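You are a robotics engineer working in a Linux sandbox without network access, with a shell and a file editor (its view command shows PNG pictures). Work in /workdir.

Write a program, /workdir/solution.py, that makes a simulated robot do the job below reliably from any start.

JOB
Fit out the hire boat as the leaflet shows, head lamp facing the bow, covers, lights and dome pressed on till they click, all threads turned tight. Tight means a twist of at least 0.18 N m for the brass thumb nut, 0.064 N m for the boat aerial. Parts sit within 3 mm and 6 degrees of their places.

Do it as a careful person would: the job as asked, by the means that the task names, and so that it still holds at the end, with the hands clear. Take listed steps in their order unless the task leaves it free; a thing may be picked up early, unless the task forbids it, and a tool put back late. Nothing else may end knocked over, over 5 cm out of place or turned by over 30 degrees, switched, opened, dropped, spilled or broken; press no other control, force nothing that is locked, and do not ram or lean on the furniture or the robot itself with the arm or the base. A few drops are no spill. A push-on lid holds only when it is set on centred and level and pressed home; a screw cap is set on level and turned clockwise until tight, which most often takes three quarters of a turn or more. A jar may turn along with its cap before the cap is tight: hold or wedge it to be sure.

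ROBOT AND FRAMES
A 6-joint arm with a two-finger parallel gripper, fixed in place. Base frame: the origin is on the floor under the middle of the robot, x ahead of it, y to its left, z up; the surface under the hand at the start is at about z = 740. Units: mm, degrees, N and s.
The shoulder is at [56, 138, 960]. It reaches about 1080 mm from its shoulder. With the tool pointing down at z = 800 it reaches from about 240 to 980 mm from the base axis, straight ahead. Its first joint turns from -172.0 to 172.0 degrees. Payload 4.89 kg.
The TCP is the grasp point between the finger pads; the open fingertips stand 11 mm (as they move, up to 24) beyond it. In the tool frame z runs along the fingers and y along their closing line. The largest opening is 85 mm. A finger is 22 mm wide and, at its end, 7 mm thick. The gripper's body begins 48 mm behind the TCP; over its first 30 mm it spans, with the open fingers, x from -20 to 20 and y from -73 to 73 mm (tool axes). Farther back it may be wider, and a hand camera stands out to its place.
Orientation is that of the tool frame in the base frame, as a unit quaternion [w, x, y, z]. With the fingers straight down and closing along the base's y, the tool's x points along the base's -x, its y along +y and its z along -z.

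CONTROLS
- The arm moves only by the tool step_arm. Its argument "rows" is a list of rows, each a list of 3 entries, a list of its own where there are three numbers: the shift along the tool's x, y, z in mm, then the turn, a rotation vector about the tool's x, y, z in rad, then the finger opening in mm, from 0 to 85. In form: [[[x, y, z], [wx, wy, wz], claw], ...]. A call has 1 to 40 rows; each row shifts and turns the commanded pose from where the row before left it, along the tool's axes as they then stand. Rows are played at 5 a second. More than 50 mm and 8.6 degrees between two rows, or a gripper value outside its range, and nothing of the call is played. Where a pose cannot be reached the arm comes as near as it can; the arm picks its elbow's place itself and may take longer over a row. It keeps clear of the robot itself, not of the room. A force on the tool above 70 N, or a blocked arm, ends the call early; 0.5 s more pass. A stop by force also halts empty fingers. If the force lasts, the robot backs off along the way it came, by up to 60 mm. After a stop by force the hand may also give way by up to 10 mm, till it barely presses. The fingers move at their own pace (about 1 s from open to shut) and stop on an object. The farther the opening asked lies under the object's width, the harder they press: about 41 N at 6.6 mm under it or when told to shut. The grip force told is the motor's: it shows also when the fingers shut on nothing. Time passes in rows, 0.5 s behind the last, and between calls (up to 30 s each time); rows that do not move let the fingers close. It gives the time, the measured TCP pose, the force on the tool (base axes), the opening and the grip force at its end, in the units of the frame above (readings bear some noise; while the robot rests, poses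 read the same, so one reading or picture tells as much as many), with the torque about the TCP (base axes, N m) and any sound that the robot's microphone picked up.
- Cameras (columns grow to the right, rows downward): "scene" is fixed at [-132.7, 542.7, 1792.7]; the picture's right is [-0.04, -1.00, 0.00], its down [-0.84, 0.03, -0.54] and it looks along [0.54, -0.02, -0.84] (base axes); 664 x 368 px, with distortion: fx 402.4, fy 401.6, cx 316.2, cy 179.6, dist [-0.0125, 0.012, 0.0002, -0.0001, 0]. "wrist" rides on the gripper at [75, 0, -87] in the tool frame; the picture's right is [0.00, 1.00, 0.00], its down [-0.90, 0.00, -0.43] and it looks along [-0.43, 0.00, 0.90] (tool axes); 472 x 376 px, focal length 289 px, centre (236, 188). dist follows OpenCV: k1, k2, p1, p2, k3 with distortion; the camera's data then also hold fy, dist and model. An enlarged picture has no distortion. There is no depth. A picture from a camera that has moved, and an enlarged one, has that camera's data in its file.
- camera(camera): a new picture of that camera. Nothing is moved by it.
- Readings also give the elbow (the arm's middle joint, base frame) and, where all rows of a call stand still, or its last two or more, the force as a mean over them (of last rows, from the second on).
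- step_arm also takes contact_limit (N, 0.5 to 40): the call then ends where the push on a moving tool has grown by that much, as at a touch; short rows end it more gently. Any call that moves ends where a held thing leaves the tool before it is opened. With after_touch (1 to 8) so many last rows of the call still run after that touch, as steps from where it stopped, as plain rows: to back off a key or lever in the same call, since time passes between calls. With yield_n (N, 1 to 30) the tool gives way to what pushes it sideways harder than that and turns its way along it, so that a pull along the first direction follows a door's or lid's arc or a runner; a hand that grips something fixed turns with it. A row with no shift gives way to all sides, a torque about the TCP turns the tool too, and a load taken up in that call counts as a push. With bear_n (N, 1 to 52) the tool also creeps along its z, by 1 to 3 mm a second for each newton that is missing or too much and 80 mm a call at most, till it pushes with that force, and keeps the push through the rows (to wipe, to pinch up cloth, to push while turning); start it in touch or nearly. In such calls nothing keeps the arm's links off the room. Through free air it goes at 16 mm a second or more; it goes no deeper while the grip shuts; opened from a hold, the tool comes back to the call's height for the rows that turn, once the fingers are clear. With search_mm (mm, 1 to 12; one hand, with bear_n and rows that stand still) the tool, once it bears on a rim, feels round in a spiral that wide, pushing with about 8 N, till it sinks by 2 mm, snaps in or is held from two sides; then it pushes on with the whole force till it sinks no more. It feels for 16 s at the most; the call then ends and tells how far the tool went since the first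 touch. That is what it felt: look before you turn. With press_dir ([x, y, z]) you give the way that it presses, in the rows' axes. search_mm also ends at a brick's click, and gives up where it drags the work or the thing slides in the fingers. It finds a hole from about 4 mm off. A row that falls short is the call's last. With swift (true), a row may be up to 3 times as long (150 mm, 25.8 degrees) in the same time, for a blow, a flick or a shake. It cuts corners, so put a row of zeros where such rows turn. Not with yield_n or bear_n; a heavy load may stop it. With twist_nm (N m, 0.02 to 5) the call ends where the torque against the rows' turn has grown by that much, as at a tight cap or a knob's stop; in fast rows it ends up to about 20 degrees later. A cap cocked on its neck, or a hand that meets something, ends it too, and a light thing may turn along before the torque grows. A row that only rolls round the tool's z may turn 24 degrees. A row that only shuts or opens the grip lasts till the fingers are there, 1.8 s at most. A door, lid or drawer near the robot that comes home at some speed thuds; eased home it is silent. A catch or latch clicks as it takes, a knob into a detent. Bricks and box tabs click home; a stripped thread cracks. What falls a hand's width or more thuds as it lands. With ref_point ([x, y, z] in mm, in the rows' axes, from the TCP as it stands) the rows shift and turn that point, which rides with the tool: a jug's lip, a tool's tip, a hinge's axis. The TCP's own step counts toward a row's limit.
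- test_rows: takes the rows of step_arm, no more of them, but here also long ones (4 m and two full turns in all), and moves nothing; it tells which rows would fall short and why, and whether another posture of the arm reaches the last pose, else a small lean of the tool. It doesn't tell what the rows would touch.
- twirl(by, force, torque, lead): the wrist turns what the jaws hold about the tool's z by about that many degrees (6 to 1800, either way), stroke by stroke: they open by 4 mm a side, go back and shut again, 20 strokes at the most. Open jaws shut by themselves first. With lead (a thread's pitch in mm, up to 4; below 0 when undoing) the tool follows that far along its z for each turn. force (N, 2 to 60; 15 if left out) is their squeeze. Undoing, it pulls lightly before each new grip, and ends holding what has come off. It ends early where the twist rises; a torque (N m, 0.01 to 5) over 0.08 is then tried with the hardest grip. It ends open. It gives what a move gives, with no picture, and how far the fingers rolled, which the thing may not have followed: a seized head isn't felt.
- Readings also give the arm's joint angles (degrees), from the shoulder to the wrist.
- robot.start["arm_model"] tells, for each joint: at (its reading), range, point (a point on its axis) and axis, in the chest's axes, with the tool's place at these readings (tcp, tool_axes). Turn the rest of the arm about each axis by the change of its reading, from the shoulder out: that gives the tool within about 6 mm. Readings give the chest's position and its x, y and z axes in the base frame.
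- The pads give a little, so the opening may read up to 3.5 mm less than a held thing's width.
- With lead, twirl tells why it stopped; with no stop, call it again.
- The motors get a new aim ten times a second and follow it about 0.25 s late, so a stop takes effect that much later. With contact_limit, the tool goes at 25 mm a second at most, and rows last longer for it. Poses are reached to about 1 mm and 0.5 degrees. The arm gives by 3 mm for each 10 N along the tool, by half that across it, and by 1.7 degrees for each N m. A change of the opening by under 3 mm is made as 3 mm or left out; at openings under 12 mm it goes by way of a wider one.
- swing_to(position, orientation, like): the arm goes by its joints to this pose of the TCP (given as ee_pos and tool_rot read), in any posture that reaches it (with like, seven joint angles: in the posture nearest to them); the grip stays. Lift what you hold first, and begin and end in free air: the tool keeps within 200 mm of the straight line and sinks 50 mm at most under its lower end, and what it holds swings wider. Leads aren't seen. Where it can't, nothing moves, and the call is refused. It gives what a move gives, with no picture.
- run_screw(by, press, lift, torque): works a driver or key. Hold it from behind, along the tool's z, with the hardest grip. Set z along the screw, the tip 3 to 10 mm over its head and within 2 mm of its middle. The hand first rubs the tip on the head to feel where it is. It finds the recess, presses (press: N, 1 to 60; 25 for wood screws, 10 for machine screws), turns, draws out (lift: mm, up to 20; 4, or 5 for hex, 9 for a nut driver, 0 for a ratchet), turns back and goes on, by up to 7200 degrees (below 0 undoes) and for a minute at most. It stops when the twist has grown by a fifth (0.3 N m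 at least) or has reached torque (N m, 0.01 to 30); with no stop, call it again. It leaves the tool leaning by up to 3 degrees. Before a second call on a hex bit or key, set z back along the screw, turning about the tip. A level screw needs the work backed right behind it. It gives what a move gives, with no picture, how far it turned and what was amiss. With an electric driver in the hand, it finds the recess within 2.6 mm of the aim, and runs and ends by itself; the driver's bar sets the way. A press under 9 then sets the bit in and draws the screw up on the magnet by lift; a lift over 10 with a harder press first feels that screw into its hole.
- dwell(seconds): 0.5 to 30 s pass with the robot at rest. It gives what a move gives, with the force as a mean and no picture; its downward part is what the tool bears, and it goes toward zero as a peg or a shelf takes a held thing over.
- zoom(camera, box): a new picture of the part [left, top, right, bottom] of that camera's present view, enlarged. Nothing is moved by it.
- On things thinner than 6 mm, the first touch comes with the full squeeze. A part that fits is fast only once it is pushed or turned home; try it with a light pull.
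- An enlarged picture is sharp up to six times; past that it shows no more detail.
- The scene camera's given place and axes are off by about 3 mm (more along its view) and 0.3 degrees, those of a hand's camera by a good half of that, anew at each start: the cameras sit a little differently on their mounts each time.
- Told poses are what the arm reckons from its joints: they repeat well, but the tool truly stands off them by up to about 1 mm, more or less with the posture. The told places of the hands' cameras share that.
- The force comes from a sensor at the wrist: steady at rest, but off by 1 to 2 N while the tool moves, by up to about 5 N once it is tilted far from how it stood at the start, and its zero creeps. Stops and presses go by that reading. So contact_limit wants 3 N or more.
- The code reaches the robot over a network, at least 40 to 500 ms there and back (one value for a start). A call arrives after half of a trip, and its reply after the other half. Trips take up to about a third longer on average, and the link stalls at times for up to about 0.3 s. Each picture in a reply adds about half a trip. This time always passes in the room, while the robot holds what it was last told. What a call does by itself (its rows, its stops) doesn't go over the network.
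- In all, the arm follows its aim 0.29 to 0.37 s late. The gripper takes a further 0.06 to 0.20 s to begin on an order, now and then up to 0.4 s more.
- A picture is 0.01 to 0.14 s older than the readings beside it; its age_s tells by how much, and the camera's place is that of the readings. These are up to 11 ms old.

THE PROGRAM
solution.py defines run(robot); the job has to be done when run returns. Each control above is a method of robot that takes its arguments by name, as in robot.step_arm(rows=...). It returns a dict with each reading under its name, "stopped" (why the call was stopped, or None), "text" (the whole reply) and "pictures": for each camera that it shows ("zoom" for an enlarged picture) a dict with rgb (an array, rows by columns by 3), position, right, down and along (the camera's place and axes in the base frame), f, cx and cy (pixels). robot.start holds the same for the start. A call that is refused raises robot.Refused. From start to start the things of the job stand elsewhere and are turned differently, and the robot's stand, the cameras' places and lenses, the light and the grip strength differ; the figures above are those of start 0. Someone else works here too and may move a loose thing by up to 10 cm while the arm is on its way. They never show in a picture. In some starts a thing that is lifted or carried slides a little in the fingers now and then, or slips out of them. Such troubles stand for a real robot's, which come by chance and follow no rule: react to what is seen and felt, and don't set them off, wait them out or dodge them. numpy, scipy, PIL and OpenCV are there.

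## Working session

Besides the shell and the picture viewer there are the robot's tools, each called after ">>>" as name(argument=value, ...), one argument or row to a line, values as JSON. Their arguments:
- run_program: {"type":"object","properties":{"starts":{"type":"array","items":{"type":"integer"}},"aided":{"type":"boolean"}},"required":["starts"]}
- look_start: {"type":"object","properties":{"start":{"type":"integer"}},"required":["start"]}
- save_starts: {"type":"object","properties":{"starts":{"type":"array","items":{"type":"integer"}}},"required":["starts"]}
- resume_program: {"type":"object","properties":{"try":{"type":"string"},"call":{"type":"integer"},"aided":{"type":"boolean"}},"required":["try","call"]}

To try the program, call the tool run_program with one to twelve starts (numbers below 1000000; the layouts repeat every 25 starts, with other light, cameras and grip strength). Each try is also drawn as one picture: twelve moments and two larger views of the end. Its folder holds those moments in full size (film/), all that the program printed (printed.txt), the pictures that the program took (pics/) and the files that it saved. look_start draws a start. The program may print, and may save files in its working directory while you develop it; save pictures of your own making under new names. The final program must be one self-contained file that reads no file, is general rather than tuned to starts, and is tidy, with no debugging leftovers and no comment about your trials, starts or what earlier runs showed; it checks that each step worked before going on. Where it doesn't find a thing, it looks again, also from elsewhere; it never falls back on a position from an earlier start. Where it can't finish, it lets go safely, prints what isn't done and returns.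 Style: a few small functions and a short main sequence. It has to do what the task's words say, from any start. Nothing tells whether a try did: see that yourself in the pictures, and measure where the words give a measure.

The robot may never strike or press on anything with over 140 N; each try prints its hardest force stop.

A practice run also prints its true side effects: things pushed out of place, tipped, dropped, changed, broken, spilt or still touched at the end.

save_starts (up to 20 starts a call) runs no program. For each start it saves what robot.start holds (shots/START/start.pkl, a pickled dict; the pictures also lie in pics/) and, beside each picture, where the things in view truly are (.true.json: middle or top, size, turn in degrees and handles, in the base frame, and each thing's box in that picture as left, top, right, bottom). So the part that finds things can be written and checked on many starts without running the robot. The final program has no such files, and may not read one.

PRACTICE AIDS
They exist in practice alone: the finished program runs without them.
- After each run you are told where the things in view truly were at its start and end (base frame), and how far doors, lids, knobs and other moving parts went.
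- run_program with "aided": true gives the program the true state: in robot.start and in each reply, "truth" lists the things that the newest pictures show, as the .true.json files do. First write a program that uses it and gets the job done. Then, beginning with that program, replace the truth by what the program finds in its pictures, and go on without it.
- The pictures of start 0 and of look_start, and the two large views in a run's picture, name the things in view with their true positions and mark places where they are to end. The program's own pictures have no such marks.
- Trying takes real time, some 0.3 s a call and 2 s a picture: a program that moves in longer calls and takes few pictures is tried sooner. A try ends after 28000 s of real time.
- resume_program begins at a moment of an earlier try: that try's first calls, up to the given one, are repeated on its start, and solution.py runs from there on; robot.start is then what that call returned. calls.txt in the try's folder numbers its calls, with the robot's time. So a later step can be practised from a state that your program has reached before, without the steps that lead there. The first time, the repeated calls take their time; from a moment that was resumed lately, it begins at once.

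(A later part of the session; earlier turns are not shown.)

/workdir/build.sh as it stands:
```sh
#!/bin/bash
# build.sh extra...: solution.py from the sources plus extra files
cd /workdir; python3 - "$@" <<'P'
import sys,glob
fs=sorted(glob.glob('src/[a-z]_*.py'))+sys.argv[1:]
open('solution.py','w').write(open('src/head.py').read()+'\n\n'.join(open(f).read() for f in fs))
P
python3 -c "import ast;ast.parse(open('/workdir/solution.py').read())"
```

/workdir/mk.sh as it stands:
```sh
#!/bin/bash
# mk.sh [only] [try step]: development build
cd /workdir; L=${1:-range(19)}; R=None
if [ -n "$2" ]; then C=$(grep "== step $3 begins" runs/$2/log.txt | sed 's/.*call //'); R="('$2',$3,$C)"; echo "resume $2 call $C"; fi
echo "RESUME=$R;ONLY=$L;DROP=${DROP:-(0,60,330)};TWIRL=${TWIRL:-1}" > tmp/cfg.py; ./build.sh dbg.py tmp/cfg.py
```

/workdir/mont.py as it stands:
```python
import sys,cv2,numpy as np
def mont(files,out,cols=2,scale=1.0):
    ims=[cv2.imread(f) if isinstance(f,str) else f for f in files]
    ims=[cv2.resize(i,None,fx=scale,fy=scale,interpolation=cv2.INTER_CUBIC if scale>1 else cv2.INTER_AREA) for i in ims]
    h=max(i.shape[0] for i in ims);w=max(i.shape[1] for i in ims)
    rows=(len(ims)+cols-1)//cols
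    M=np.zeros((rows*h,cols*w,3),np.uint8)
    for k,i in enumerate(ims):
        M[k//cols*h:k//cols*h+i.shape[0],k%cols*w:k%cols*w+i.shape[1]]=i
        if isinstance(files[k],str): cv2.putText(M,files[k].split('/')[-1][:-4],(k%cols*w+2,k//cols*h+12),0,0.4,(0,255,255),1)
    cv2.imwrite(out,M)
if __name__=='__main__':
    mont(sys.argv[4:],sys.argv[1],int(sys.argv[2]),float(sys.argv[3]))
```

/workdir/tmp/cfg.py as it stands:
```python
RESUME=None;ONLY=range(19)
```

```bash
cd /workdir; cat src/g_plan.py
```

```text
# ---------------------------------------------------------------- choosing grips

STAND_OFF = 100
MOST_LEAN = 62

# tool is the hand's pose in the thing's frame once the pads lie flat on it, entry its pose before they close.
Grip = collections.namedtuple("Grip", "cost tool entry width skew")


def lean(tool):
    return math.degrees(math.acos(np.clip(-tool[2, 2], -1, 1)))


def slant(tool):
    """The cost of holding the hand at that lean."""
    return lean(tool) / 3 + lean(tool) ** 2 / 100


def workable(kind, T, grip):
    """Whether, with the thing resting at T, the fingers come from above, close along a level line and clear the ground."""
    tool = T @ grip.tool
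    return lean(tool) < MOST_LEAN and abs(tool[2, 1]) < 0.15 and bottom(hand(round(grip.width)), tool) > bottom(kind.shape, T) + 0.8


@functools.lru_cache(None)
def all_grips(kind):
    """Lists of grips that differ only in where on the pads the hold comes to lie."""
    found = []
    for rank, (frame, width) in enumerate(kind.holds):
        for flip, tilt, depth in itertools.product((0, 180), range(-180, 180, 15), (13, 10, 7, 4, 0)):
            centred = turn("z", flip) @ frame @ turn("y", tilt) @ DOWN @ shift(0, 0, depth - fingertip(width))
            tools = {offset: centred @ shift(offset, 0, 0) for offset in (0, -7, 7)}
            found.append([Grip(13 - depth + abs(offset) + 2 * rank, tool, tool, width, 0) for offset, tool in tools.items()])
    return found


def grips(kind, *rests):
    """The ways to hold such a thing that work in each of those resting poses."""
    firsts = (next((grip for grip in alike if all(workable(kind, T, grip) for T in rests)), None) for alike in all_grips(kind))
    return list(filter(None, firsts))


def forward_grips(kind, T):
    """Rotations that bring a thing resting at T nearer to upright, each with the grips that serve for it."""
    if T[2, 2] > 0.9:
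        return [(np.eye(4), [grip for grip in grips(kind, T) if lean(grip.tool) < (1 if kind in (NUT, AERIAL) else 16)])]
    sides = [TOPPLED[0] @ turn("z", bearing) for bearing in range(0, 360, 90 if kind.period else 180)]
    rests = map(kind.resting, [np.eye(4)] if T[2, 2] > -0.9 else filter(kind.steady, sides))
    return [(rest, grips(kind, T, rest)) for rest in sorted(rests, key=lambda rest: moved(rest, kind.shape.middle)[2])]


def entries(kind, T, choices, most_skew=0):
    """The grips from all sides of a round thing, or with the hand so far off square that the thing has to give way."""
    if not kind.period and abs(T[2, 2]) > 0.9:
        return [grip._replace(entry=turn("z", spin) @ grip.tool) for grip in choices for spin in range(0, 180, 15)]
    return [grip._replace(cost=grip.cost + abs(skew) / 2, skew=skew, entry=inv(T) @ about(pads, turn("z", skew)) @ T @ grip.tool)
            for grip in choices for pads in [moved(T @ grip.tool, (0, 0, fingertip(grip.width) - 6))]
            for skew in range(-most_skew, most_skew + 1, 15)]


def span(kind, grip):
    """The opening at which the pads first touch the thing."""
    if grip.width < 5 or not grip.skew:
        return grip.width + 0.4 * abs(grip.skew)
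    points = moved(inv(grip.entry), np.r_[kind.shape.sparse, kind.skin])
    return 2 * abs(within(points, (-13, -60, -60), (13, 60, fingertip(grip.width) + 2))[:, 1]).max(initial=grip.width / 2)


def crowding(world, tools, opening, load=(), ignore=()):
    """A cost that grows as the robot comes near things at these tool poses, endless where it can't be there."""
    nearest = FAR
    for tool in tools:
        q = joints_for(tool)
        nearest = -FAR if q is None else min(nearest, clearance(world, q, opening, load, ignore))
        if nearest < 1.5:
            return math.inf
    return max(0, 5 - nearest) ** 2 + max(0, 10 - nearest) / 5


def cheapest(options, extra):
    """Of (cost, option) pairs the one that costs least with its extra cost added."""
    best = math.inf, None
    for cost, option in sorted(options, key=lambda pair: pair[0]):
        if cost + 2 >= best[0]:
            break
        cost += extra(option)
        if cost < best[0]:
            best = cost, option
    return best


def backed(tool, *distances):
    return [tool @ shift(0, 0, -distance) for distance in distances]


def lifted(tool, *heights):
    return [shift(0, 0, height) @ tool for height in heights]


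def released(width):
    return min(85, max(width + 8, 14))


def placing(world, thing, in_hand, width, targets, hover):
    """The cost and the best of the (cost, pose) targets for setting down a thing that is held so."""
    def extra(target):
        tool = target @ inv(in_hand)
        cost = crowding(world, backed(tool, 0, 20, 50, 80), released(width), ignore=[thing])
        if cost < math.inf:
            cost = max(cost, crowding(world, [tool], width, ignore=[thing]),
                       crowding(world, lifted(tool, hover), width, [(thing.shape, in_hand)], [thing]))
        return cost
    options = []
    for cost, target in targets:
        q = joints_for(target @ inv(in_hand)) if lean(target @ inv(in_hand)) < MOST_LEAN else None
        if q is not None:
            options.append((cost + slant(target @ inv(in_hand)) / 2 + abs(q[5]) / 60, target))
    return cheapest(options, extra)


def opening_for(world, thing, grip):
    """The cost and the opening with which the hand can come in for that grip."""
    tool = thing.pose @ grip.entry
    closed = crowding(world, lifted(tool, 0, 20), grip.width, ignore=[thing])
    options = [(cost, min(85, max(14, span(thing.kind, grip) + play)))
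               for cost, play in ((0, 20), (2, 12), (4, 7)) if closed < math.inf]
    return cheapest(options, lambda opening: max(closed, crowding(world, backed(tool, 0, 20, 50, STAND_OFF), opening)))


def choose_grip(arm, world, thing, choices, targets, hover):
    """The best of the grips by which the thing can be taken and set down at one of the targets, or None."""
    options, placings = [], {}
    for grip in choices:
        q = joints_for(thing.pose @ grip.entry)
        if q is not None:
            failures = sum(abs(grip.entry - entry)[:3, :3].max() < 0.2 for entry in thing.failed_grips)
            options.append((grip.cost + slant(thing.pose @ grip.entry) + abs(q[5] - arm.joints[5]) / 50 + 6 * failures, grip))

    def extra(grip):
        key = grip.tool.tobytes()
        cost = opening_for(world, thing, grip)[0] if placings.get(key, 0) < math.inf else math.inf
        if cost < math.inf and key not in placings:
            placings[key] = placing(world, thing, inv(grip.tool), grip.width, targets, hover)[0]
        return cost + placings.get(key, 0)
    return cheapest(options, extra)[1]


def seats(world, step):
    """The poses in which the step's part may be mounted."""
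    return [(0, world.hull @ shift(*step.seat) @ turn("z", yaw)) for yaw in range(0, 360, step.kind.period or 15)]


def handiness(world, thing, rest):
    """A test of whether the thing, resting so at some pose, has room and can be taken by a grip that leads on."""
    useful = [grip for _, choices in forward_grips(thing.kind, rest) for grip in choices
              if rest[2, 2] < 0.9 or lean(grip.tool) < 1 and grip.width == thing.kind.holds[0][1]
              if gap(hand(round(released(grip.width))), grip.tool, thing.shape, np.eye(4)) > 1.5]
    distinct = {(grip.tool[:3, :3].round(2) + 0).tobytes(): grip for grip in sorted(useful, key=lambda grip: -grip.cost)}
    samples = entries(thing.kind, rest, distinct.values())
    samples = samples[::len(samples) // 24 + 1]

    def handy(T):
        return min(gap(thing.shape, T, *body) for body in world.bodies([thing])) > 14 and any(
            crowding(world, backed(T @ grip.entry, 4, 40, STAND_OFF), min(85, grip.width + 24), ignore=[thing]) < 2 for grip in samples)
    return handy


def on_bench(world, places):
    """Those of the places that lie among the places where things are known to have stood."""
    outlines = [moved(T, shape.corners)[:, :2] for shape, T in ((HULL, world.hull), (LEAFLET, world.card))]
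    ground = ConvexHull(np.vstack([*outlines, *world.ground])).equations
    return places[(places[:, :2] @ ground[:, :2].T + ground[:, 2]).max(1) < -5]


def parking(world, thing, near, rotation):
    """Handy (cost, pose) targets on the bench, near that point but not at the arm's full stretch."""
    def remoteness(place):
        return norm(place[:2] - near[:2]) / 30 + max(0, norm(place[:2] - (60, 0)) - 680) / 10
    rest, targets = thing.kind.resting(pose(rotation[:3, :3])), []
    handy, round_ = handiness(world, thing, rest), thing.kind.period == 0 and abs(rest[2, 2]) > 0.9
    grid = np.array([(x, y, 0) for x in range(-680, 681, 40) for y in range(-680, 681, 40)])
    for place in sorted(on_bench(world, np.r_[near[:2], BENCH] + grid), key=remoteness):
        if len(targets) < 60 and min(shape.distance(moved(inv(T), [place + (0, 0, 30)])) for shape, T in world.bodies([thing])) >= FAR:
            poses = [shift(*place) @ turn("z", yaw) @ rest for yaw in range(0, 360, 30)]
            targets += [(remoteness(place), T) for T in (poses * bool(handy(poses[0])) if round_ else filter(handy, poses))]
    return targets


def dragging(world, thing):
    """The closed hand's pose on the thing's top and the shift that draws it to where it has more room, or None."""
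    def room(way):
        return min(gap(thing.shape, shift(*way) @ thing.pose, *body) for body in world.bodies([thing]))

    def best_tool(way):
        return cheapest(tools, lambda tool: crowding(world, backed(shift(*way) @ tool, 0, 55), 0, ignore=[thing]))

    def extra(way):
        if any(room(way * share) < min(room(0 * way), 3) - 1.5 for share in np.linspace(0.1, 1, 10)):
            return math.inf
        return FAR - room(way) + 30 * (not handy(shift(*way) @ thing.pose)) + best_tool(way)[0]
    handy, middle, skin = handiness(world, thing, thing.pose), moved(thing.pose, thing.shape.middle), moved(thing.pose, thing.kind.skin)
    crest = skin[skin[:, 2] > skin[norm(skin[:, :2] - middle[:2], axis=1) < 25, 2].max() - 1]
    top = crest[np.argsort(norm(crest - middle, axis=1))[:8]].mean(0)
    tools = [shift(*top) @ turn("z", bearing) @ turn("y", tilt) @ DOWN @ shift(11 * np.sign(tilt), 0, -fingertip(0))
             for bearing in range(0, 360, 15) for tilt in range(-45, 61, 15)]
    tools = [(slant(tool) + crowding(world, backed(tool, 0, 30, STAND_OFF), 0, ignore=[thing]), tool) for tool in tools]
    places = np.vstack([ring(*middle[:2], length, middle[2], 18) for length in (20, 35, 50, 75)])
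    way = cheapest([(norm(place - middle) / 10, place - middle) for place in on_bench(world, places)], extra)[1]
    return None if way is None else (best_tool(way)[1], way)


def plan(arm, world, step):
    """A part for the step, a grip (None if there is none), and the rotation to park it with (None to mount it)."""
    kind, things = step.kind, [thing for thing in world.loose() if thing.kind is step.kind]
    if not things:
        raise Trouble("it can't be found")
    moves = [(thing, entries(kind, thing.pose, choices), None if thing.pose[2, 2] > 0.9 else rotation)
             for thing in sorted(things, key=lambda thing: -round(thing.pose[2, 2]))
             for rotation, choices in forward_grips(kind, thing.pose)]
    moves += [(thing, entries(kind, thing.pose, grips(kind, thing.pose), 90 if kind.shape.radius < 25 else 30), thing.pose)
              for thing in things]
    for thing, choices, rotation in moves:
        if rotation is None:
            grip = choose_grip(arm, world, thing, choices, seats(world, step), step.entry + 25)
        else:
            grip = choices and choose_grip(arm, world, thing, choices, parking(world, thing, thing.pose[:3, 3], rotation), 30)
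        if grip:
            return thing, grip, rotation
    return things[0], None, None
```

```bash
cd /workdir; cat src/h_work.py; cat lg.sh; cat ed.py; cat lib.py; ls runs
```

```text
# ---------------------------------------------------------------- handling

SLIDES = [(0, 6, 0), (0, 12, 0), (6, 2, 0), (-6, 2, 0), (0, 3, 10), (0, 3, -10)]


def sighting(arm, kind, T):
    """An enlarged picture of a thing that is expected at that pose."""
    return arm.look(moved(T, kind.shape.middle), kind.shape.radius * 1.15 + 8)


def confirm(arm, world, thing):
    """Check from here that the thing and its neighbours are where they were seen, and sharpen its pose."""
    missing = world.missing()
    review(world, arm.look())
    if thing.pose is not None:
        score, T = match(thing.kind, thing.pose, [sighting(arm, thing.kind, thing.pose)], world.bodies([thing]), 0.1)
        if score > 0.3 and norm(between(thing.pose, T)[3:]) < 90:
            thing.pose = T
        elif not thing.vouched:
            thing.lose()
    if world.missing() != missing:
        raise Trouble("something isn't where it was seen")


def pick(arm, world, thing, grip):
    """Take the thing by that grip and lift it."""
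    planned, arm.opening = thing.pose, opening_for(world, thing, grip)[1]
    travel(arm, world, *backed(planned @ grip.entry, STAND_OFF))
    confirm(arm, world, thing)
    above, tool, opening = arm.tool, thing.pose @ grip.entry, opening_for(world, thing, grip)[1]
    if opening is None or abs(between(above @ shift(0, 0, STAND_OFF), tool)).max() > 20:
        raise Trouble("it lies otherwise than planned for")
    arm.opening = opening
    clear = min(STAND_OFF, fingertip(opening) + 12 - bottom(thing.shape, inv(grip.entry)))
    thing.lose()
    thing.failed_grips.append(grip.entry)
    if arm.follow(backed(tool, clear), pace=25) or arm.follow([tool], pace=4, contact_limit=5):
        arm.follow([*backed(arm.tool, clear), above], pace=25)
        raise Trouble("the fingers met something")
    arm.follow([tool])
    arm.grip(0)
    if not max(grip.width - 4.5, 1) < arm.width < span(thing.kind, grip) + 3:
        arm.grip(opening)
        arm.follow([above], pace=25)
        raise Trouble("the fingers did not close on it")
    arm.held, arm.hold, arm.in_hand = thing, grip, inv(grip.tool)
    arm.follow([[T for T in lifted(arm.tool, 0, 10, 20, 40, 60) if joints_for(T, 3) is not None][-1]], pace=10)
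    if thing.kind is LAMP and not grip.skew:
        face_lamp(arm)
    view = gauge(arm, [inv(grip.entry)] if grip.skew else [])
    if support(thing.kind.shape, view.tool @ arm.in_hand, view) < 0.4 and len(thing.failed_grips) < 3:
        set_down(arm, tool)
        raise Trouble("it can't be made out in the fingers")
    thing.failed_grips.pop()


def gauge(arm, also=()):
    """Measure in a picture how the thing sits in the fingers; it may also sit in one of the given poses."""
    shape, pads = arm.held.kind.shape, shift(0, 0, fingertip(arm.width) - 8)
    view, roll = sighting(arm, arm.held.kind, arm.tool @ arm.in_hand), 0.02 if arm.hold.width > 5 else 2

    def fitted(start, pitch, handicap):
        def place(x, _=None):
            return view.tool @ pads @ nudge(x) @ inv(pads) @ start
        T = place(fit(shape, [view], place, (4, 0.5, 3, roll, pitch, 0.02), (4, 3, 2, 1.5, 1)))
        return support(shape, T, view) - handicap, inv(view.tool) @ T
    fits = [(0.3, arm.in_hand), *(fitted(start, pitch, pitch / 150) for start in (arm.in_hand, *also) for pitch in (0.01, 5))]
    if max(score for score, _ in fits) < 0.75:
        fits += [fitted(pads @ nudge((x, 0, z, 0, pitch, 0)) @ inv(pads) @ arm.in_hand, 5, 0.1) for x, z, pitch in SLIDES]
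    arm.in_hand = max(fits, key=lambda pair: pair[0])[1]
    return view


def face_lamp(arm):
    """Tell the held lamp's front from its back by whether the camera sees the lenses."""
    ahead, aside, _ = (inv(arm.in_hand) @ CAMERA)[:3, 3]
    if abs(ahead) > 30 > abs(aside):
        arm.in_hand = arm.in_hand @ turn("z", 180 * (ahead > 0))
        view = gauge(arm)
        if support(Shape(LENSES), view.tool @ arm.in_hand @ turn("z", 180), view) > 0.4:
            arm.in_hand = arm.in_hand @ turn("z", 180)


def relocate(arm, world):
    """Fit the hull anew to a picture from here, which takes out the arm's own errors."""
    view = arm.look()
    view.margin, others = 2.5, world.bodies([BOAT]) + [(shape, view.tool @ T) for shape, T in arm.load()]
    for reaches in ((), (12, 8, 5), (40, 25, 15, 8, 5)):
        hull = settle(BOAT, level(world.hull, BENCH + DECK), [view], others, reaches)
        hull = hull @ nudge(fit(HULL_TOP, [view], lambda x, _: hull @ nudge(x), (1, 1, 0.3, 0.05, 0.05, 0.4), (4, 3, 2, 1.5), others))
        if support(HULL_TOP, hull, view, others) > 0.45:
            world.hull = hull
            return
    raise Trouble("the hull isn't where it was seen")


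def let_go(arm):
    arm.held = None
    arm.grip(released(arm.hold.width))


def withdraw(arm):
    arm.follow(backed(arm.tool, 25), pace=10)
    arm.follow(backed(arm.tool, 55))


def set_down(arm, tool):
    """Lower the held thing till it bears, with the tool at about that pose, and let go of it."""
    if not arm.follow(lifted(tool, 5), pace=5, contact_limit=7):
        arm.follow(lifted(tool, -10), pace=1, contact_limit=3)
    let_go(arm)
    withdraw(arm)


def bring(arm, world, targets, hover):
    """Carry the held thing to that height over the best of the targets, and return that target."""
    for in_hand in (arm.in_hand, inv(arm.hold.tool)):
        target = placing(world, arm.held, in_hand, arm.hold.width, targets, hover)[1]
        if target is not None and abs(between(in_hand, arm.in_hand)).max() < 5:
            travel(arm, world, *lifted(target @ inv(arm.in_hand), hover))
            return target
    raise Trouble("it can't be set down as it is held")


def park(arm, world, rotation):
    """Set the held thing down on the bench, turned like that, and see how it has come to lie."""
    thing = arm.held
    target = bring(arm, world, parking(world, thing, thing.last_seen, rotation), 30)
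    gauge(arm)
    set_down(arm, target @ inv(arm.in_hand))
    thing.last_seen, thing.failed_grips = moved(target, thing.shape.middle), []
    examine(arm, world, thing, target)
    thing.vouched = False


def drag(arm, world, thing):
    """Draw a thing that can't be gripped out to a freer place, with the closed fingers bearing on its top."""
    tool, way = dragging(world, thing) or (None, None)
    if tool is None:
        raise Trouble("there is no way to take it")
    planned, arm.opening = thing.pose, 0
    travel(arm, world, *backed(tool, STAND_OFF))
    confirm(arm, world, thing)
    if abs(between(planned, thing.pose)).max() > 4:
        raise Trouble("it lies otherwise than planned for")
    thing.lose()
    arm.follow(backed(tool, 15), pace=25)
    arm.follow([tool, *lifted(tool, -5)], pace=1, contact_limit=3)
    arm.follow([shift(*way) @ arm.tool], pace=4, bear_n=6, press_dir=(-arm.tool[2, :3]).tolist())
    withdraw(arm)


def align(arm, world, seat, height):
    """Bring the held part to that height over its seat; returns the tool's pose with the part seated."""
    for _ in range(4):
        gauge(arm)
        relocate(arm, world)
        tool = world.hull @ seat @ inv(arm.in_hand)
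        error = between(arm.tool @ arm.in_hand, shift(0, 0, height) @ world.hull @ seat)
        arm.follow(lifted(tool, height), pace=10)
        if norm(error[:2]) < 0.6 and abs(error[2]) < 3 and norm(error[3:]) < 0.8:
            break
    return tool


def lower(arm, tool, slack):
    """Whether the tool gets down to within slack of that pose, feeling for the way in where the part bears early."""
    arm.follow(lifted(tool, -3), pace=3, contact_limit=5)
    for _ in range(2):
        if arm.tool[2, 3] > tool[2, 3] + slack:
            arm.bear(10, search_mm=3.5)
            arm.bear(1)
            arm.follow(lifted(arm.tool, tool[2, 3] - 3 - arm.tool[2, 3]), pace=2, contact_limit=5)
    return arm.tool[2, 3] < tool[2, 3] + slack


def upright_at(arm, point):
    """The tool's pose at that point with the fingers straight down, headed as they are now."""
    return shift(*point) @ turn("z", heading(arm.tool[:, 1]) - 90) @ DOWN


def press(arm, forces):
    """Push ever harder till a click is heard, then ease off."""
    for force in forces:
        if not arm.clicked:
            arm.bear(force)
    arm.bear(1)


def click(arm, world, thing):
    """Press the part home: while it is held, then if need be with the fingertips on its top."""
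    press(arm, (16, 24, 32))
    let_go(arm)
    withdraw(arm)
    tool = upright_at(arm, moved(world.hull @ thing.seat, (0, 0, thing.shape.high[2] + fingertip(0))))
    for _ in range(2):
        if not arm.clicked:
            arm.grip(0)
            arm.follow(lifted(tool, 12), pace=20)
            arm.follow(lifted(tool, -4), pace=2, contact_limit=5)
            press(arm, (30, 42, 52, 52))
            withdraw(arm)
            relocate(arm, world)
    if not arm.clicked:
        raise Trouble("no click was heard")


def tighten(arm, twist):
    """Turn the part, from straight above its axis, till the twist rises at once on a further try."""
    axis = moved(arm.tool @ arm.in_hand, (0, 0, inv(arm.in_hand)[2, 3]))
    let_go(arm)
    arm.follow([upright_at(arm, axis)], pace=2)
    for _ in range(8):
        reply = arm.robot.twirl(by=1080, force=20, torque=1.5 * twist, lead=0.8)
        tight = "twist" in (arm.note(reply) or "") and float(re.search(r"rolled: (\S+)", reply["text"])[1]) < 60
        if tight:
            break
    let_go(arm)
    withdraw(arm)
    if not tight:
        raise Trouble("it doesn't get tight")


def seated(arm, world, thing):
    """Whether pictures show the part on its seat: one from here, or else others from close by."""
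    T, shape, others = world.hull @ thing.seat, thing.kind.shape, world.bodies([thing])
    close = (view for side in (0, 120, 240) for view in look_at(arm, world, moved(T, shape.middle), 300, 30, side, shape.radius + 20))
    for view in itertools.chain([sighting(arm, thing.kind, T)], close):
        offset = fit(shape, [view], lambda x, _: shift(*x) @ T, (1, 1, 1), (3, 2, 1.5, 1), others)
        if norm(offset) < 6 and support(shape, shift(*offset) @ T, view, others) > 0.35:
            return True
    return False


def mount(arm, world, step):
    """Put the held part on its seat and fix it there."""
    thing, hover = arm.held, step.entry + 25
    seat = inv(world.hull) @ bring(arm, world, seats(world, step), hover)
    for _ in range(3):
        tool, arm.clicked = align(arm, world, seat, step.entry + 6), False
        if lower(arm, tool, step.slack):
            break
        arm.follow(lifted(arm.tool, tool[2, 3] + hover - arm.tool[2, 3]), pace=8)
    else:
        raise Trouble("it doesn't go in")
    thing.seat = seat
    if step.twist:
        tighten(arm, step.twist)
    elif step.click:
        click(arm, world, thing)
    else:
        let_go(arm)
        withdraw(arm)
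    if not seated(arm, world, thing):
        thing.seat, thing.last_seen = None, (world.hull @ seat)[:3, 3]
        raise Trouble("it isn't on its seat")


def do_step(arm, world, step):
    """Find the step's part, bring it within easy reach and upright if need be, and mount it."""
    troubles = collections.Counter()
    for _ in range(20):
        try:
            if arm.held:
                park(arm, world, arm.tool @ arm.in_hand)
            search(arm, world, [step.kind])
            thing, grip, rotation = plan(arm, world, step)
            if grip is None:
                drag(arm, world, thing)
                continue
            pick(arm, world, thing, grip)
            if rotation is None:
                return mount(arm, world, step)
            park(arm, world, rotation)
        except (Trouble, arm.robot.Refused) as trouble:
            print(f"{step.kind.name}: {trouble}")
            troubles[str(trouble)] += 1
            if max(troubles.values()) > 5 or sum(thing.seat is not None for thing in world.things) > STEPS.index(step):
                raise
    raise Trouble("too many tries")


def stand_clear(arm, world):
    """Set down what is still held, and raise the hand."""
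    with contextlib.suppress(Trouble):
        if arm.held:
            park(arm, world, arm.tool @ arm.in_hand)
    with contextlib.suppress(Trouble):
        if arm.held:
            set_down(arm, shift(0, 0, BENCH - arm.tool[2, 3]) @ arm.tool)
    arm.follow([arm_frames(q)[2] for q in ascent(arm.joints, [(hand(85), np.eye(4))], BENCH + 280)])


def run(robot):
    arm, world, todo = Arm(robot), World(), list(STEPS)
    try:
        find_boat(arm, world)
        calibrate(arm, world)
        survey(arm, world)
        search(arm, world, [step.kind for step in STEPS])
        while todo:
            do_step(arm, world, todo[0])
            todo.pop(0)
    except (Trouble, robot.Refused) as trouble:
        print(f"Stopped: {trouble}. Not done: {', '.join(step.kind.name for step in todo)}.")
    stand_clear(arm, world)
#!/bin/bash
# lg.sh run from to: compact log between calls
awk -v a=$2 -v b=$3 '{n=substr($1,2,length($1)-2)+0; if(n>=a&&n<=b)print}' runs/$1/log.txt | grep -v "== step" | sed -e "s/step_arm //; s/'//g; s/; the commanded pose is now the measured one//; s/| None |/|/; s/stopped in row/row/; s/ M \[[^]]*\]//; s/  */ /g; s/contact_limit/cl/; s/the tool went since the first touch/went/; s/it sank and bears again, or is held from two sides/SANK/;s/the twist at the wrist rose to the torque asked for/TWIST/; s/, force: 20//; s/, lead: 0.8//" | cut -c1-170
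def sub(f,a,b,n=1):
    f=f if '.' in f else __import__('glob').glob(f'/workdir/src/{f}_*.py')[0]
    s=open(f).read();assert a in s,(f,a);open(f,'w').write(s.replace(a,b) if n==0 else s.replace(a,b,n))
def cut(f,a,b,new):
    f=f if '.' in f else __import__('glob').glob(f'/workdir/src/{f}_*.py')[0]
    s=open(f).read();i=s.index(a);j=len(s) if b is None else s.index(b,i+1);open(f,'w').write(s[:i]+new+s[j:])
# offline access to the sources
import os;os.environ["OMP_NUM_THREADS"]=os.environ["OPENBLAS_NUM_THREADS"]="1"
import glob,pickle,json,time,sys
for _f in ['/workdir/src/head.py']+sorted(glob.glob('/workdir/src/[a-z]_*.py')): exec(compile(open(_f).read(),_f,'exec'))
from mont import mont
np.set_printoptions(precision=2,suppress=True,linewidth=170)
def survey(s): return pickle.load(open(glob.glob(f'/workdir/runs/00[78]_start{s}/views.pkl')[0],'rb'))
def start(s): return pickle.load(open(f'/workdir/shots/{s}/start.pkl','rb'))
def truth(s): return json.load(open(f'/workdir/shots/{s}/pics/000_scene.true.json'))['things']
def loadpic(f):
    d=json.load(open(f[:-4]+'.json'));d={k:(np.array(v) if isinstance(v,list) else v) for k,v in d.items()}
    d['rgb']=cv2.imread(f)[...,::-1].copy();return d
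def bgr(v,sc=1): return cv2.resize(np.ascontiguousarray(v.rgb[...,::-1]).astype(np.uint8),None,fx=sc,fy=sc,interpolation=cv2.INTER_CUBIC)
def draw(im,v,shape,T,sc=1,col=(255,255,0),others=()):
    u=v.edges(shape,T,others,2000)[1]
    for a in ((u+.5)*sc-.5).round().astype(int):
        if 0<=a[0]<im.shape[1] and 0<=a[1]<im.shape[0]: im[a[1],a[0]]=col
    return im
def world_of(s,upto=0):
    w=World();w.hull,w.card,w.area,P=pickle.load(open(f'/workdir/tmp/det{s}.pkl','rb'))
    for i,(t,T) in enumerate(zip(w.things,P)):
        if T is not None: w.ground.append(moved(T,t.shape.corners)[:,:2])
        if i<upto: t.seat=shift(*STEPS[i].seat)
        else: t.pose=T
    return w
def why(w,tool,opening,ignore=()):
    q=joints_for(tool)
    if q is None: return 'reach'
    f,wr,tool=arm_frames(q);names={id(k.bulk):k.name for k in globals().values() if isinstance(k,Kind)};names.update({id(HULL):'hull',id(LEAFLET):'leaflet',id(WALL):'wall',id(STAND):'stand'})
    B=[(f'hand{i}',Shape([so.corners],spacing=5),tool) for i,so in enumerate(hand(round(opening)).solids)]+[('wrist',WRIST,wr),('fore',FOREARM,f)]
    r=[(moved(T,sh.corners)[:,2].min()-BENCH,n,'bench') for n,sh,T in B]+[(gap(sh,T,*b),n,names[id(b[0])]) for n,sh,T in B for b in w.bodies(ignore)]
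    return ' '.join(f'{n}-{m}:{d:.1f}' for d,n,m in sorted(r)[:3])
def ck(run,i):
    w=World();corr,op,w.hull,w.card,w.area,w.ground,P=pickle.load(open(f'/workdir/runs/{run}/ck/{i}.pkl','rb'))[:7]
    for t,p in zip(w.things,P): t.pose,t.seat,t.last_seen=p
    return w,corr
def dat(run,n):
    d=pickle.load(open(glob.glob(f'/workdir/runs/{run}/dat/{n:04d}_*.pkl')[0],'rb'));return (View(d[0],d[1]),*d[2:])
def drops(pat='014_*'):
    for f in sorted(glob.glob(f'/workdir/runs/{pat}/drop/*.pkl')):
        d=pickle.load(open(f,'rb'));d['id']=f.split('/')[-3].split('start')[1]+'/'+f[-8:-4];yield d
def views_of(d,k): return [View(p,c,[(hand(round(d['width'])),np.eye(4))]) for p,c in d[k]]
def crop(v,c,r,n=200):
    u=v.project(c);k=r*v.focal/norm(c-v.eye);s=n/2/k
    return cv2.warpAffine(bgr(v),np.array([[s,0,n/2-s*u[0]],[0,s,n/2-s*u[1]]]),(n,n),flags=cv2.INTER_CUBIC)
KINDS={k.name:k for k in list(globals().values()) if isinstance(k,Kind)}
002_start1
003_start0
004_start0
005_start0
006_start0
007_start1
007_start3
008_start0
008_start10
008_start11
008_start2
008_start4
008_start5
008_start6
008_start7
008_start8
008_start9
009_start0
010_start0
011_start0
012_start0
013_start1
013_start2
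013_start3
013_start4
013_start5
013_start6
014_start0
014_start1
014_start10
014_start11
014_start2
014_start3
014_start4
014_start5
014_start6
014_start7
014_start8
014_start9
```

```bash
cd /workdir; TWIRL=0 ./mk.sh "[0,1,8]"; tail -3 solution.py
```

```text
RESUME=None;ONLY=[0,1,8];DROP=(0,60,330);TWIRL=0
```

>>> run_program(
  starts=[1,5,8,9,11],
  aided=true,
)

```text
start 1: the program ran to its end; ended at 323 s after 146 calls; force stops 0; side effects: none; picture: runs/015_start1/film.png
truly, at the start (base frame, mm): hire boat hull middle [591.0, 383.0, 827.0], turned -43.0 degrees; boat power pack middle [773.0, 84.0, 763.0], turned 77.0 degrees; boat power pack middle [869.0, -64.0, 763.0], turned 166.0 degrees; radio receiver middle [1059.0, 233.0, 760.0], turned 101.0 degrees; speed controller middle [841.0, 168.0, 760.0], turned 150.0 degrees; drive motor middle [545.0, 638.0, 764.0], turned 161.0 degrees; drive motor middle [164.0, 690.0, 764.0], turned 28.0 degrees; bait hopper middle [374.0, 596.0, 767.0], turned -135.0 degrees; bait hopper middle [416.0, 812.0, 767.0], turned 148.0 degrees; boat cowl middle [373.0, 368.0, 761.0], turned -43.0 degrees; boat handle middle [551.0, 156.0, 761.0], turned -17.0 degrees; motor cover middle [111.0, 612.0, 760.0], turned -10.0 degrees; motor cover middle [216.0, 595.0, 760.0], turned 125.0 degrees; brass thumb nut middle [925.0, 240.0, 748.0], turned 123.0 degrees; brass thumb nut middle [877.0, 127.0, 748.0], turned 134.0 degrees; red side light middle [767.0, 463.0, 751.0], turned -57.0 degrees
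truly, at the end (base frame, mm): hire boat hull middle [591.0, 383.0, 827.0], turned -43.0 degrees; boat power pack middle [543.0, 430.0, 826.0], turned 137.0 degrees; boat power pack middle [597.0, 377.0, 826.0], turned 137.0 degrees; radio receiver middle [1059.0, 233.0, 760.0], turned 101.0 degrees; speed controller middle [841.0, 168.0, 760.0], turned 150.0 degrees; drive motor middle [545.0, 638.0, 764.0], turned 161.0 degrees; drive motor middle [164.0, 690.0, 764.0], turned 28.0 degrees; bait hopper middle [374.0, 596.0, 767.0], turned -135.0 degrees; bait hopper middle [416.0, 812.0, 767.0], turned 148.0 degrees; boat cowl middle [573.0, 400.0, 846.0], turned -44.0 degrees; boat handle middle [551.0, 156.0, 761.0], turned -17.0 degrees; motor cover middle [111.0, 612.0, 760.0], turned -10.0 degrees; motor cover middle [216.0, 595.0, 760.0], turned 125.0 degrees; brass thumb nut middle [925.0, 240.0, 748.0], turned 123.0 degrees; brass thumb nut middle [877.0, 127.0, 748.0], turned 134.0 degrees; red side light middle [767.0, 463.0, 751.0], turned -57.0 degrees

start 5: the program ran to its end; ended at 291 s after 139 calls; force stops 0; side effects: none; picture: runs/015_start5/film.png
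truly, at the start (base frame, mm): hire boat hull middle [669.0, 324.0, 827.0], turned -45.0 degrees; boat power pack middle [1057.0, -17.0, 763.0], turned -162.0 degrees; boat power pack middle [868.0, -21.0, 763.0], turned -176.0 degrees; radio receiver middle [836.0, 129.0, 760.0], turned -139.0 degrees; speed controller middle [830.0, -128.0, 760.0], turned -162.0 degrees; drive motor middle [439.0, 728.0, 764.0], turned 180.0 degrees; drive motor middle [506.0, 541.0, 764.0], turned 153.0 degrees; bait hopper middle [224.0, 534.0, 767.0], turned 26.0 degrees; bait hopper middle [600.0, 674.0, 767.0], turned 33.0 degrees; boat cowl middle [477.0, 299.0, 761.0], turned -46.0 degrees; boat handle middle [638.0, 85.0, 761.0], turned -31.0 degrees; motor cover middle [419.0, 492.0, 760.0], turned -128.0 degrees; motor cover middle [338.0, 578.0, 760.0], turned -52.0 degrees; brass thumb nut middle [929.0, 291.0, 748.0], turned 107.0 degrees; brass thumb nut middle [907.0, 53.0, 748.0], turned -23.0 degrees; red side light middle [924.0, -183.0, 751.0], turned -76.0 degrees
truly, at the end (base frame, mm): hire boat hull middle [669.0, 324.0, 827.0], turned -45.0 degrees; boat power pack middle [674.0, 319.0, 826.0], turned 135.0 degrees; boat power pack middle [620.0, 372.0, 826.0], turned 135.0 degrees; radio receiver middle [836.0, 129.0, 760.0], turned -139.0 degrees; speed controller middle [830.0, -128.0, 760.0], turned -162.0 degrees; drive motor middle [439.0, 728.0, 764.0], turned 180.0 degrees; drive motor middle [506.0, 541.0, 764.0], turned 153.0 degrees; bait hopper middle [224.0, 534.0, 767.0], turned 26.0 degrees; bait hopper middle [600.0, 674.0, 767.0], turned 33.0 degrees; boat cowl middle [650.0, 342.0, 846.0], turned -45.0 degrees; boat handle middle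 [638.0, 85.0, 761.0], turned -31.0 degrees; motor cover middle [419.0, 492.0, 760.0], turned -128.0 degrees; motor cover middle [338.0, 578.0, 760.0], turned -52.0 degrees; brass thumb nut middle [929.0, 291.0, 748.0], turned 107.0 degrees; brass thumb nut middle [907.0, 53.0, 748.0], turned -23.0 degrees; red side light middle [924.0, -183.0, 751.0], turned -76.0 degrees

start 8: the program ran to its end; ended at 290 s after 138 calls; force stops 0; side effects: none; picture: runs/015_start8/film.png
truly, at the start (base frame, mm): hire boat hull middle [693.0, 424.0, 827.0], turned -43.0 degrees; boat power pack middle [804.0, -23.0, 763.0], turned 65.0 degrees; boat power pack middle [955.0, 267.0, 763.0], turned 126.0 degrees; radio receiver middle [1046.0, 162.0, 760.0], turned -108.0 degrees; speed controller middle [863.0, 165.0, 760.0], turned -177.0 degrees; drive motor middle [295.0, 635.0, 764.0], turned -119.0 degrees; drive motor middle [261.0, 780.0, 764.0], turned 168.0 degrees; bait hopper middle [549.0, 744.0, 767.0], turned -19.0 degrees; bait hopper middle [406.0, 709.0, 767.0], turned 155.0 degrees; boat cowl middle [549.0, 339.0, 761.0], turned -45.0 degrees; boat handle middle [644.0, 133.0, 761.0], turned -40.0 degrees; motor cover middle [247.0, 577.0, 760.0], turned 31.0 degrees; motor cover middle [457.0, 583.0, 760.0], turned -143.0 degrees; brass thumb nut middle [893.0, 16.0, 748.0], turned 160.0 degrees; brass thumb nut middle [915.0, 107.0, 748.0], turned 40.0 degrees; red side light middle [758.0, 148.0, 751.0], turned -159.0 degrees
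truly, at the end (base frame, mm): hire boat hull middle [693.0, 424.0, 827.0], turned -43.0 degrees; boat power pack middle [643.0, 470.0, 826.0], turned 137.0 degrees; boat power pack middle [700.0, 418.0, 826.0], turned 137.0 degrees; radio receiver middle [1046.0, 162.0, 760.0], turned -108.0 degrees; speed controller middle [863.0, 165.0, 760.0], turned -177.0 degrees; drive motor middle [295.0, 635.0, 764.0], turned -119.0 degrees; drive motor middle [261.0, 780.0, 764.0], turned 168.0 degrees; bait hopper middle [549.0, 744.0, 767.0], turned -19.0 degrees; bait hopper middle [406.0, 709.0, 767.0], turned 155.0 degrees; boat cowl middle [675.0, 441.0, 846.0], turned -43.0 degrees; boat handle middle [644.0, 133.0, 761.0], turned -40.0 degrees; motor cover middle [247.0, 577.0, 760.0], turned 31.0 degrees; motor cover middle [457.0, 583.0, 760.0], turned -143.0 degrees; brass thumb nut middle [893.0, 16.0, 748.0], turned 160.0 degrees; brass thumb nut middle [915.0, 107.0, 748.0], turned 40.0 degrees; red side light middle [758.0, 148.0, 751.0], turned -159.0 degrees

start 9: the program ran to its end; ended at 312 s after 165 calls; force stops 0; side effects: none; picture: runs/015_start9/film.png
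truly, at the start (base frame, mm): hire boat hull middle [586.0, 451.0, 827.0], turned -46.0 degrees; boat power pack middle [789.0, 255.0, 763.0], turned 56.0 degrees; boat power pack middle [1028.0, 275.0, 763.0], turned -59.0 degrees; radio receiver middle [691.0, 76.0, 760.0], turned -92.0 degrees; speed controller middle [850.0, 340.0, 760.0], turned 176.0 degrees; drive motor middle [623.0, 708.0, 764.0], turned 90.0 degrees; drive motor middle [374.0, 813.0, 764.0], turned 145.0 degrees; bait hopper middle [415.0, 717.0, 767.0], turned 69.0 degrees; bait hopper middle [273.0, 845.0, 767.0], turned -92.0 degrees; boat cowl middle [380.0, 424.0, 761.0], turned 137.0 degrees; boat handle middle [594.0, 207.0, 761.0], turned -43.0 degrees; motor cover middle [143.0, 696.0, 760.0], turned -16.0 degrees; motor cover middle [277.0, 625.0, 760.0], turned 35.0 degrees; brass thumb nut middle [805.0, 104.0, 748.0], turned 124.0 degrees; brass thumb nut middle [946.0, 48.0, 748.0], turned -146.0 degrees; red side light middle [688.0, 185.0, 751.0], turned -119.0 degrees
truly, at the end (base frame, mm): hire boat hull middle [586.0, 451.0, 827.0], turned -46.0 degrees; boat power pack middle [592.0, 445.0, 826.0], turned 134.0 degrees; boat power pack middle [539.0, 500.0, 826.0], turned -46.0 degrees; radio receiver middle [691.0, 76.0, 760.0], turned -92.0 degrees; speed controller middle [850.0, 340.0, 760.0], turned 176.0 degrees; drive motor middle [623.0, 708.0, 764.0], turned 90.0 degrees; drive motor middle [374.0, 813.0, 764.0], turned 145.0 degrees; bait hopper middle [415.0, 717.0, 767.0], turned 69.0 degrees; bait hopper middle [273.0, 845.0, 767.0], turned -92.0 degrees; boat cowl middle [570.0, 468.0, 846.0], turned -46.0 degrees; boat handle middle [594.0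, 207.0, 761.0], turned -43.0 degrees; motor cover middle [143.0, 696.0, 760.0], turned -16.0 degrees; motor cover middle [277.0, 625.0, 760.0], turned 35.0 degrees; brass thumb nut middle [805.0, 104.0, 748.0], turned 124.0 degrees; brass thumb nut middle [946.0, 48.0, 748.0], turned -146.0 degrees; red side light middle [688.0, 185.0, 751.0], turned -119.0 degrees

start 11: the program ran to its end; ended at 389 s after 202 calls; force stops 0; side effects: none; picture: runs/015_start11/film.png
truly, at the start (base frame, mm): hire boat hull middle [564.0, 430.0, 827.0], turned -45.0 degrees; boat power pack middle [1093.0, 263.0, 763.0], turned -27.0 degrees; boat power pack middle [813.0, 100.0, 763.0], turned -163.0 degrees; radio receiver middle [710.0, 167.0, 760.0], turned 41.0 degrees; speed controller middle [658.0, 20.0, 760.0], turned -74.0 degrees; drive motor middle [339.0, 855.0, 764.0], turned -124.0 degrees; drive motor middle [225.0, 809.0, 764.0], turned -172.0 degrees; bait hopper middle [408.0, 736.0, 767.0], turned 142.0 degrees; bait hopper middle [314.0, 669.0, 767.0], turned -50.0 degrees; boat cowl middle [379.0, 388.0, 761.0], turned -44.0 degrees; boat handle middle [609.0, 170.0, 761.0], turned -41.0 degrees; motor cover middle [156.0, 687.0, 760.0], turned -124.0 degrees; motor cover middle [109.0, 630.0, 760.0], turned -60.0 degrees; brass thumb nut middle [884.0, 186.0, 748.0], turned -68.0 degrees; brass thumb nut middle [795.0, -93.0, 748.0], turned -91.0 degrees; red side light middle [734.0, 31.0, 751.0], turned -44.0 degrees
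truly, at the end (base frame, mm): hire boat hull middle [563.0, 429.0, 827.0], turned -45.0 degrees; boat power pack middle [514.0, 478.0, 826.0], turned -45.0 degrees; boat power pack middle [567.0, 423.0, 826.0], turned -45.0 degrees; radio receiver middle [710.0, 167.0, 760.0], turned 41.0 degrees; speed controller middle [658.0, 20.0, 760.0], turned -74.0 degrees; drive motor middle [339.0, 855.0, 764.0], turned -124.0 degrees; drive motor middle [225.0, 809.0, 764.0], turned -172.0 degrees; bait hopper middle [408.0, 736.0, 767.0], turned 142.0 degrees; bait hopper middle [314.0, 669.0, 767.0], turned -50.0 degrees; boat cowl middle [545.0, 448.0, 846.0], turned -45.0 degrees; boat handle middle [609.0, 170.0, 761.0], turned -41.0 degrees; motor cover middle [156.0, 687.0, 760.0], turned -124.0 degrees; motor cover middle [109.0, 630.0, 760.0], turned -60.0 degrees; brass thumb nut middle [884.0, 186.0, 748.0], turned -68.0 degrees; brass thumb nut middle [795.0, -93.0, 748.0], turned -91.0 degrees; red side light middle [734.0, 31.0, 751.0], turned -44.0 degrees
```

```bash
cd /workdir; for s in 1 5 8 9 11; do echo "--- $s"; ./lg.sh 015_start$s 0 999; cat runs/015_start$s/printed.txt; done
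```

```text
--- 1
[31] survey missing []
[31] power pack up at [868. -64. 740.] mount tilt 0 w 36 cost 3.0 skew 0 clock 61.1 real 170
[42] gauge* [ 0.7 -0.2 -1.6 0. 0. 0. ] sup 0.95 w 36.0
[56] {cl: 5} dz=1.1 F [-0.2, -0.1, 0.2] w 36.0 | row 11: CONTACT | 
[61] power pack up at [773. 84. 740.] mount tilt 0 w 36 cost 3.0 skew 0 clock 145.8 real 274
[72] gauge* [-0.3 -0.2 -0.9 -0. -0. 0. ] sup 0.97 w 36.0
[86] {cl: 5} dz=1.4 F [0.1, 0.2, -1.4] w 36.0 | row 11: CONTACT | 
[91] cowl up at [369. 371. 740.] drag clock 196.2 real 349
[97] {cl: 3} F [-0.1, -0.1, 1.3] w 0.0 | row 18: CONTACT | 
[98] {bear_n: 6} F [1.4, 1.6, 6.0] w 0.0 | 
[100] dragged
[115] examine cowl up off 0 n4 like 0.59 true d0 tilt0 
[115] searched 15 calls; missing []
[115] cowl up at [346. 343. 740.] mount tilt 0 w 54 cost 0.0 skew 0 clock 257.4 real 447
[126] gauge* [ 0.4 -0. -0.6 -0. -0. 0. ] sup 0.95 w 54.1
[140] {cl: 5} dz=1.3 F [0.3, 0.1, 2.3] w 54.1 | row 34: CONTACT | 
[146] end clock 323.2 real 528.6314523220062
--- 5
[31] survey missing []
[31] power pack up at [1057. -17. 740.] mount tilt 15 w 36 cost 10.0 skew 0 clock 51.1 real 137
[42] gauge* [-0.4 -0.1 -0. -0. -0. 0. ] sup 0.98 w 35.9
[53] {cl: 5} dz=0.3 F [0.7, -0.7, -1.7] w 35.9 | row 11: CONTACT | 
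[58] power pack up at [868. -21. 740.] mount tilt 0 w 36 cost 3.0 skew 0 clock 128.8 real 231
[69] gauge* [ 0.1 -0.1 0.7 -0. 0. 0. ] sup 0.97 w 35.9
[83] {cl: 5} dz=0.6 F [0.1, -0.2, -1.3] w 35.9 | row 11: CONTACT | 
[88] cowl up at [473. 303. 740.] drag clock 176.6 real 305
[94] {cl: 3} F [0.1, -0.9, 0.4] w 0.0 | row 16: CONTACT | 
[95] {bear_n: 6} F [1.8, 0.6, 5.2] w 0.0 | 
[97] dragged
[112] examine cowl up off 0 n4 like 0.55 true d0 tilt0 
[112] searched 15 calls; missing []
[112] cowl up at [444. 286. 740.] mount tilt 0 w 54 cost 0.0 skew 0 clock 235.0 real 401
[123] gauge* [-0.1 -0. 0.8 0. -0. 0. ] sup 0.95 w 54.1
[133] {cl: 5} dz=-0.2 F [-0.1, -0.5, 0.1] w 54.1 | row 34: CONTACT | 
[139] end clock 291.2 real 472.96510124206543
--- 8
[31] survey missing []
[31] power pack up at [954. 266. 740.] mount tilt 15 w 36 cost 6.0 skew 0 clock 53.3 real 157
[42] gauge* [-0.1 0. -0.3 -0. 0. -0. ] sup 0.95 w 36.0
[52] {cl: 5} dz=0.7 F [0.7, 0.8, 0.2] w 36.0 | row 11: CONTACT | 
[57] power pack up at [803. -24. 740.] mount tilt 0 w 36 cost 3.0 skew 0 clock 126.0 real 243
[68] gauge* [-0.5 0.1 -0.2 -0. 0. 0. ] sup 0.97 w 36.0
[78] {cl: 5} dz=0.5 F [0.2, 0.3, -2.0] w 36.0 | row 11: CONTACT | 
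[83] cowl up at [545. 342. 740.] drag clock 170.6 real 310
[89] {cl: 3} F [0.0, 0.1, 1.0] w 0.0 | row 18: CONTACT | 
[90] {bear_n: 6} F [-0.6, 2.7, 4.6] w 0.0 | 
[92] dragged
[107] examine cowl up off 0 n4 like 0.64 true d1 tilt0 
[107] searched 15 calls; missing []
[107] cowl up at [545. 308. 740.] mount tilt 0 w 54 cost 0.0 skew 0 clock 229.8 real 404
[118] gauge* [ 0.1 0.2 -0.6 -0. 0. 0. ] sup 0.93 w 54.1
[121] gauge [ 0.3 0.1 3. 0. -0. 0. ] sup 0.86 w 54.1
[132] {cl: 5} dz=-0.1 F [-0.4, 0.4, 0.7] w 54.1 | row 33: CONTACT | 
[138] end clock 289.6 real 488.11430287361145
--- 9
[31] survey missing []
[31] power pack up at [791. 255. 740.] mount tilt 0 w 36 cost 17.0 skew 0 clock 45.3 real 159
[42] gauge* [-1.2 -0.4 -0.2 0. -0. -0. ] sup 0.93 w 36.0
[52] {cl: 5} dz=1.1 F [0.6, -0.5, -1.8] w 36.0 | row 11: CONTACT | 
[57] power pack up at [1030. 274. 740.] haul tilt 30 w 70 cost 6.0 skew 0 clock 110.2 real 238
[68] gauge* [-1.2 -0.4 0.4 0. -0. -0. ] sup 0.98 w 70.0
[73] {cl: 3} F [0.7, 0.7, -0.3] w 70.0 | row 8: CONTACT | 
[88] examine power pack up off 1 n4 like 0.76 true d1 tilt0 vouched
[88] power pack up at [750. 115. 740.] mount tilt 0 w 36 cost 3.0 skew 0 clock 168.2 real 318
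[99] gauge* [-0.4 -0.4 -0.1 0. 0. 0. ] sup 0.95 w 36.0
[109] {cl: 5} dz=0.5 F [0.4, -0.2, 0.7] w 36.0 | row 11: CONTACT | 
[114] cowl up at [385. 421. 740.] drag clock 211.9 real 381
[120] {cl: 3} F [-0.8, -0.9, 2.3] w 0.0 | row 19: CONTACT | 
[121] {bear_n: 6} F [0.0, 1.4, 4.9] w 0.0 | 
[123] dragged
[138] examine cowl up off 0 n4 like 0.64 true d1 tilt0 
[138] searched 15 calls; missing []
[138] cowl up at [373. 407. 740.] mount tilt 0 w 54 cost 0.0 skew 0 clock 261.0 real 459
[149] gauge* [-0.6 -0.2 -0.6 -0. 0. 0. ] sup 0.94 w 54.0
[159] {cl: 5} dz=0.2 F [0.4, -1.1, 0.8] w 54.0 | row 33: CONTACT | 
[165] end clock 312.0 real 523.5063874721527
--- 11
[31] survey missing []
[31] power pack up at [814. 99. 740.] mount tilt 0 w 36 cost 3.0 skew 0 clock 46.1 real 143
[42] gauge* [ 0.1 0.1 -0.5 -0. -0. 0. ] sup 0.96 w 36.0
[60] {cl: 5} dz=20.9 F [0.2, -0.1, -1.8] w 36.0 | row 5: CONTACT | 
[61] {bear_n: 10, search_mm: 3.5} dz=-0.1 F [5.0, 0.0, 6.0] w 36.0 | went: [-0.8, -1.2, -0.8]
[62] {bear_n: 1} dz=-0.2 F [3.5, 0.3, 0.5] w 36.0 | 
[63] {cl: 5} dz=-0.2 F [4.5, 0.7, -1.8] w 36.0 | row 2: CONTACT | 
[68] power pack up at [1093. 262. 740.] drag clock 139.3 real 277
[74] {cl: 3} F [-0.4, 0.2, 1.6] w 0.0 | row 19: CONTACT | 
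[75] {bear_n: 6} F [2.4, 0.7, 5.9] w 0.0 | 
[77] dragged
[86] examine power pack up off 1 n2 like 0.90 true d0 tilt0 
[86] searched 9 calls; missing []
[86] power pack up at [1074. 259. 740.] haul tilt 30 w 36 cost 20.0 skew 30 clock 170.3 real 328
[97] gauge* [-4.7 0.2 2.7 -0. 0. -0. ] sup 0.96 w 36.0
[102] {cl: 3} F [0.2, 0.4, 1.7] w 36.0 | row 7: CONTACT | 
[117] examine power pack up off 1 n4 like 0.86 true d1 tilt0 vouched
[117] power pack up at [755. 98. 740.] mount tilt 0 w 36 cost 3.0 skew 0 clock 236.2 real 419
[128] gauge* [ 0.2 0.1 -0.8 -0. 0. 0. ] sup 0.96 w 36.0
[132] hull [ 0.1 -1.4 0. -0. -0. -0.5] sup 0.83
[138] {cl: 5} dz=0.7 F [1.2, 0.7, 1.4] w 36.0 | row 11: CONTACT | 
[143] cowl up at [376. 391. 740.] drag clock 283.9 real 489
[149] {cl: 3} F [-0.1, -0.7, 3.8] w 0.0 | row 16: CONTACT | 
[150] {bear_n: 6} F [1.5, 1.8, 5.6] w 0.0 | 
[152] dragged
[167] examine cowl up off 1 n4 like 0.64 true d0 tilt0 
[167] searched 15 calls; missing []
[167] cowl up at [364. 359. 740.] mount tilt 0 w 54 cost 0.0 skew 0 clock 334.1 real 564
[178] gauge* [ 0.4 0. -1. 0. 0. -0. ] sup 0.92 w 53.9
[196] {cl: 5} dz=0.7 F [1.3, 0.4, 0.9] w 53.9 | row 34: CONTACT | 
[202] end clock 388.9 real 635.723087310791
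```

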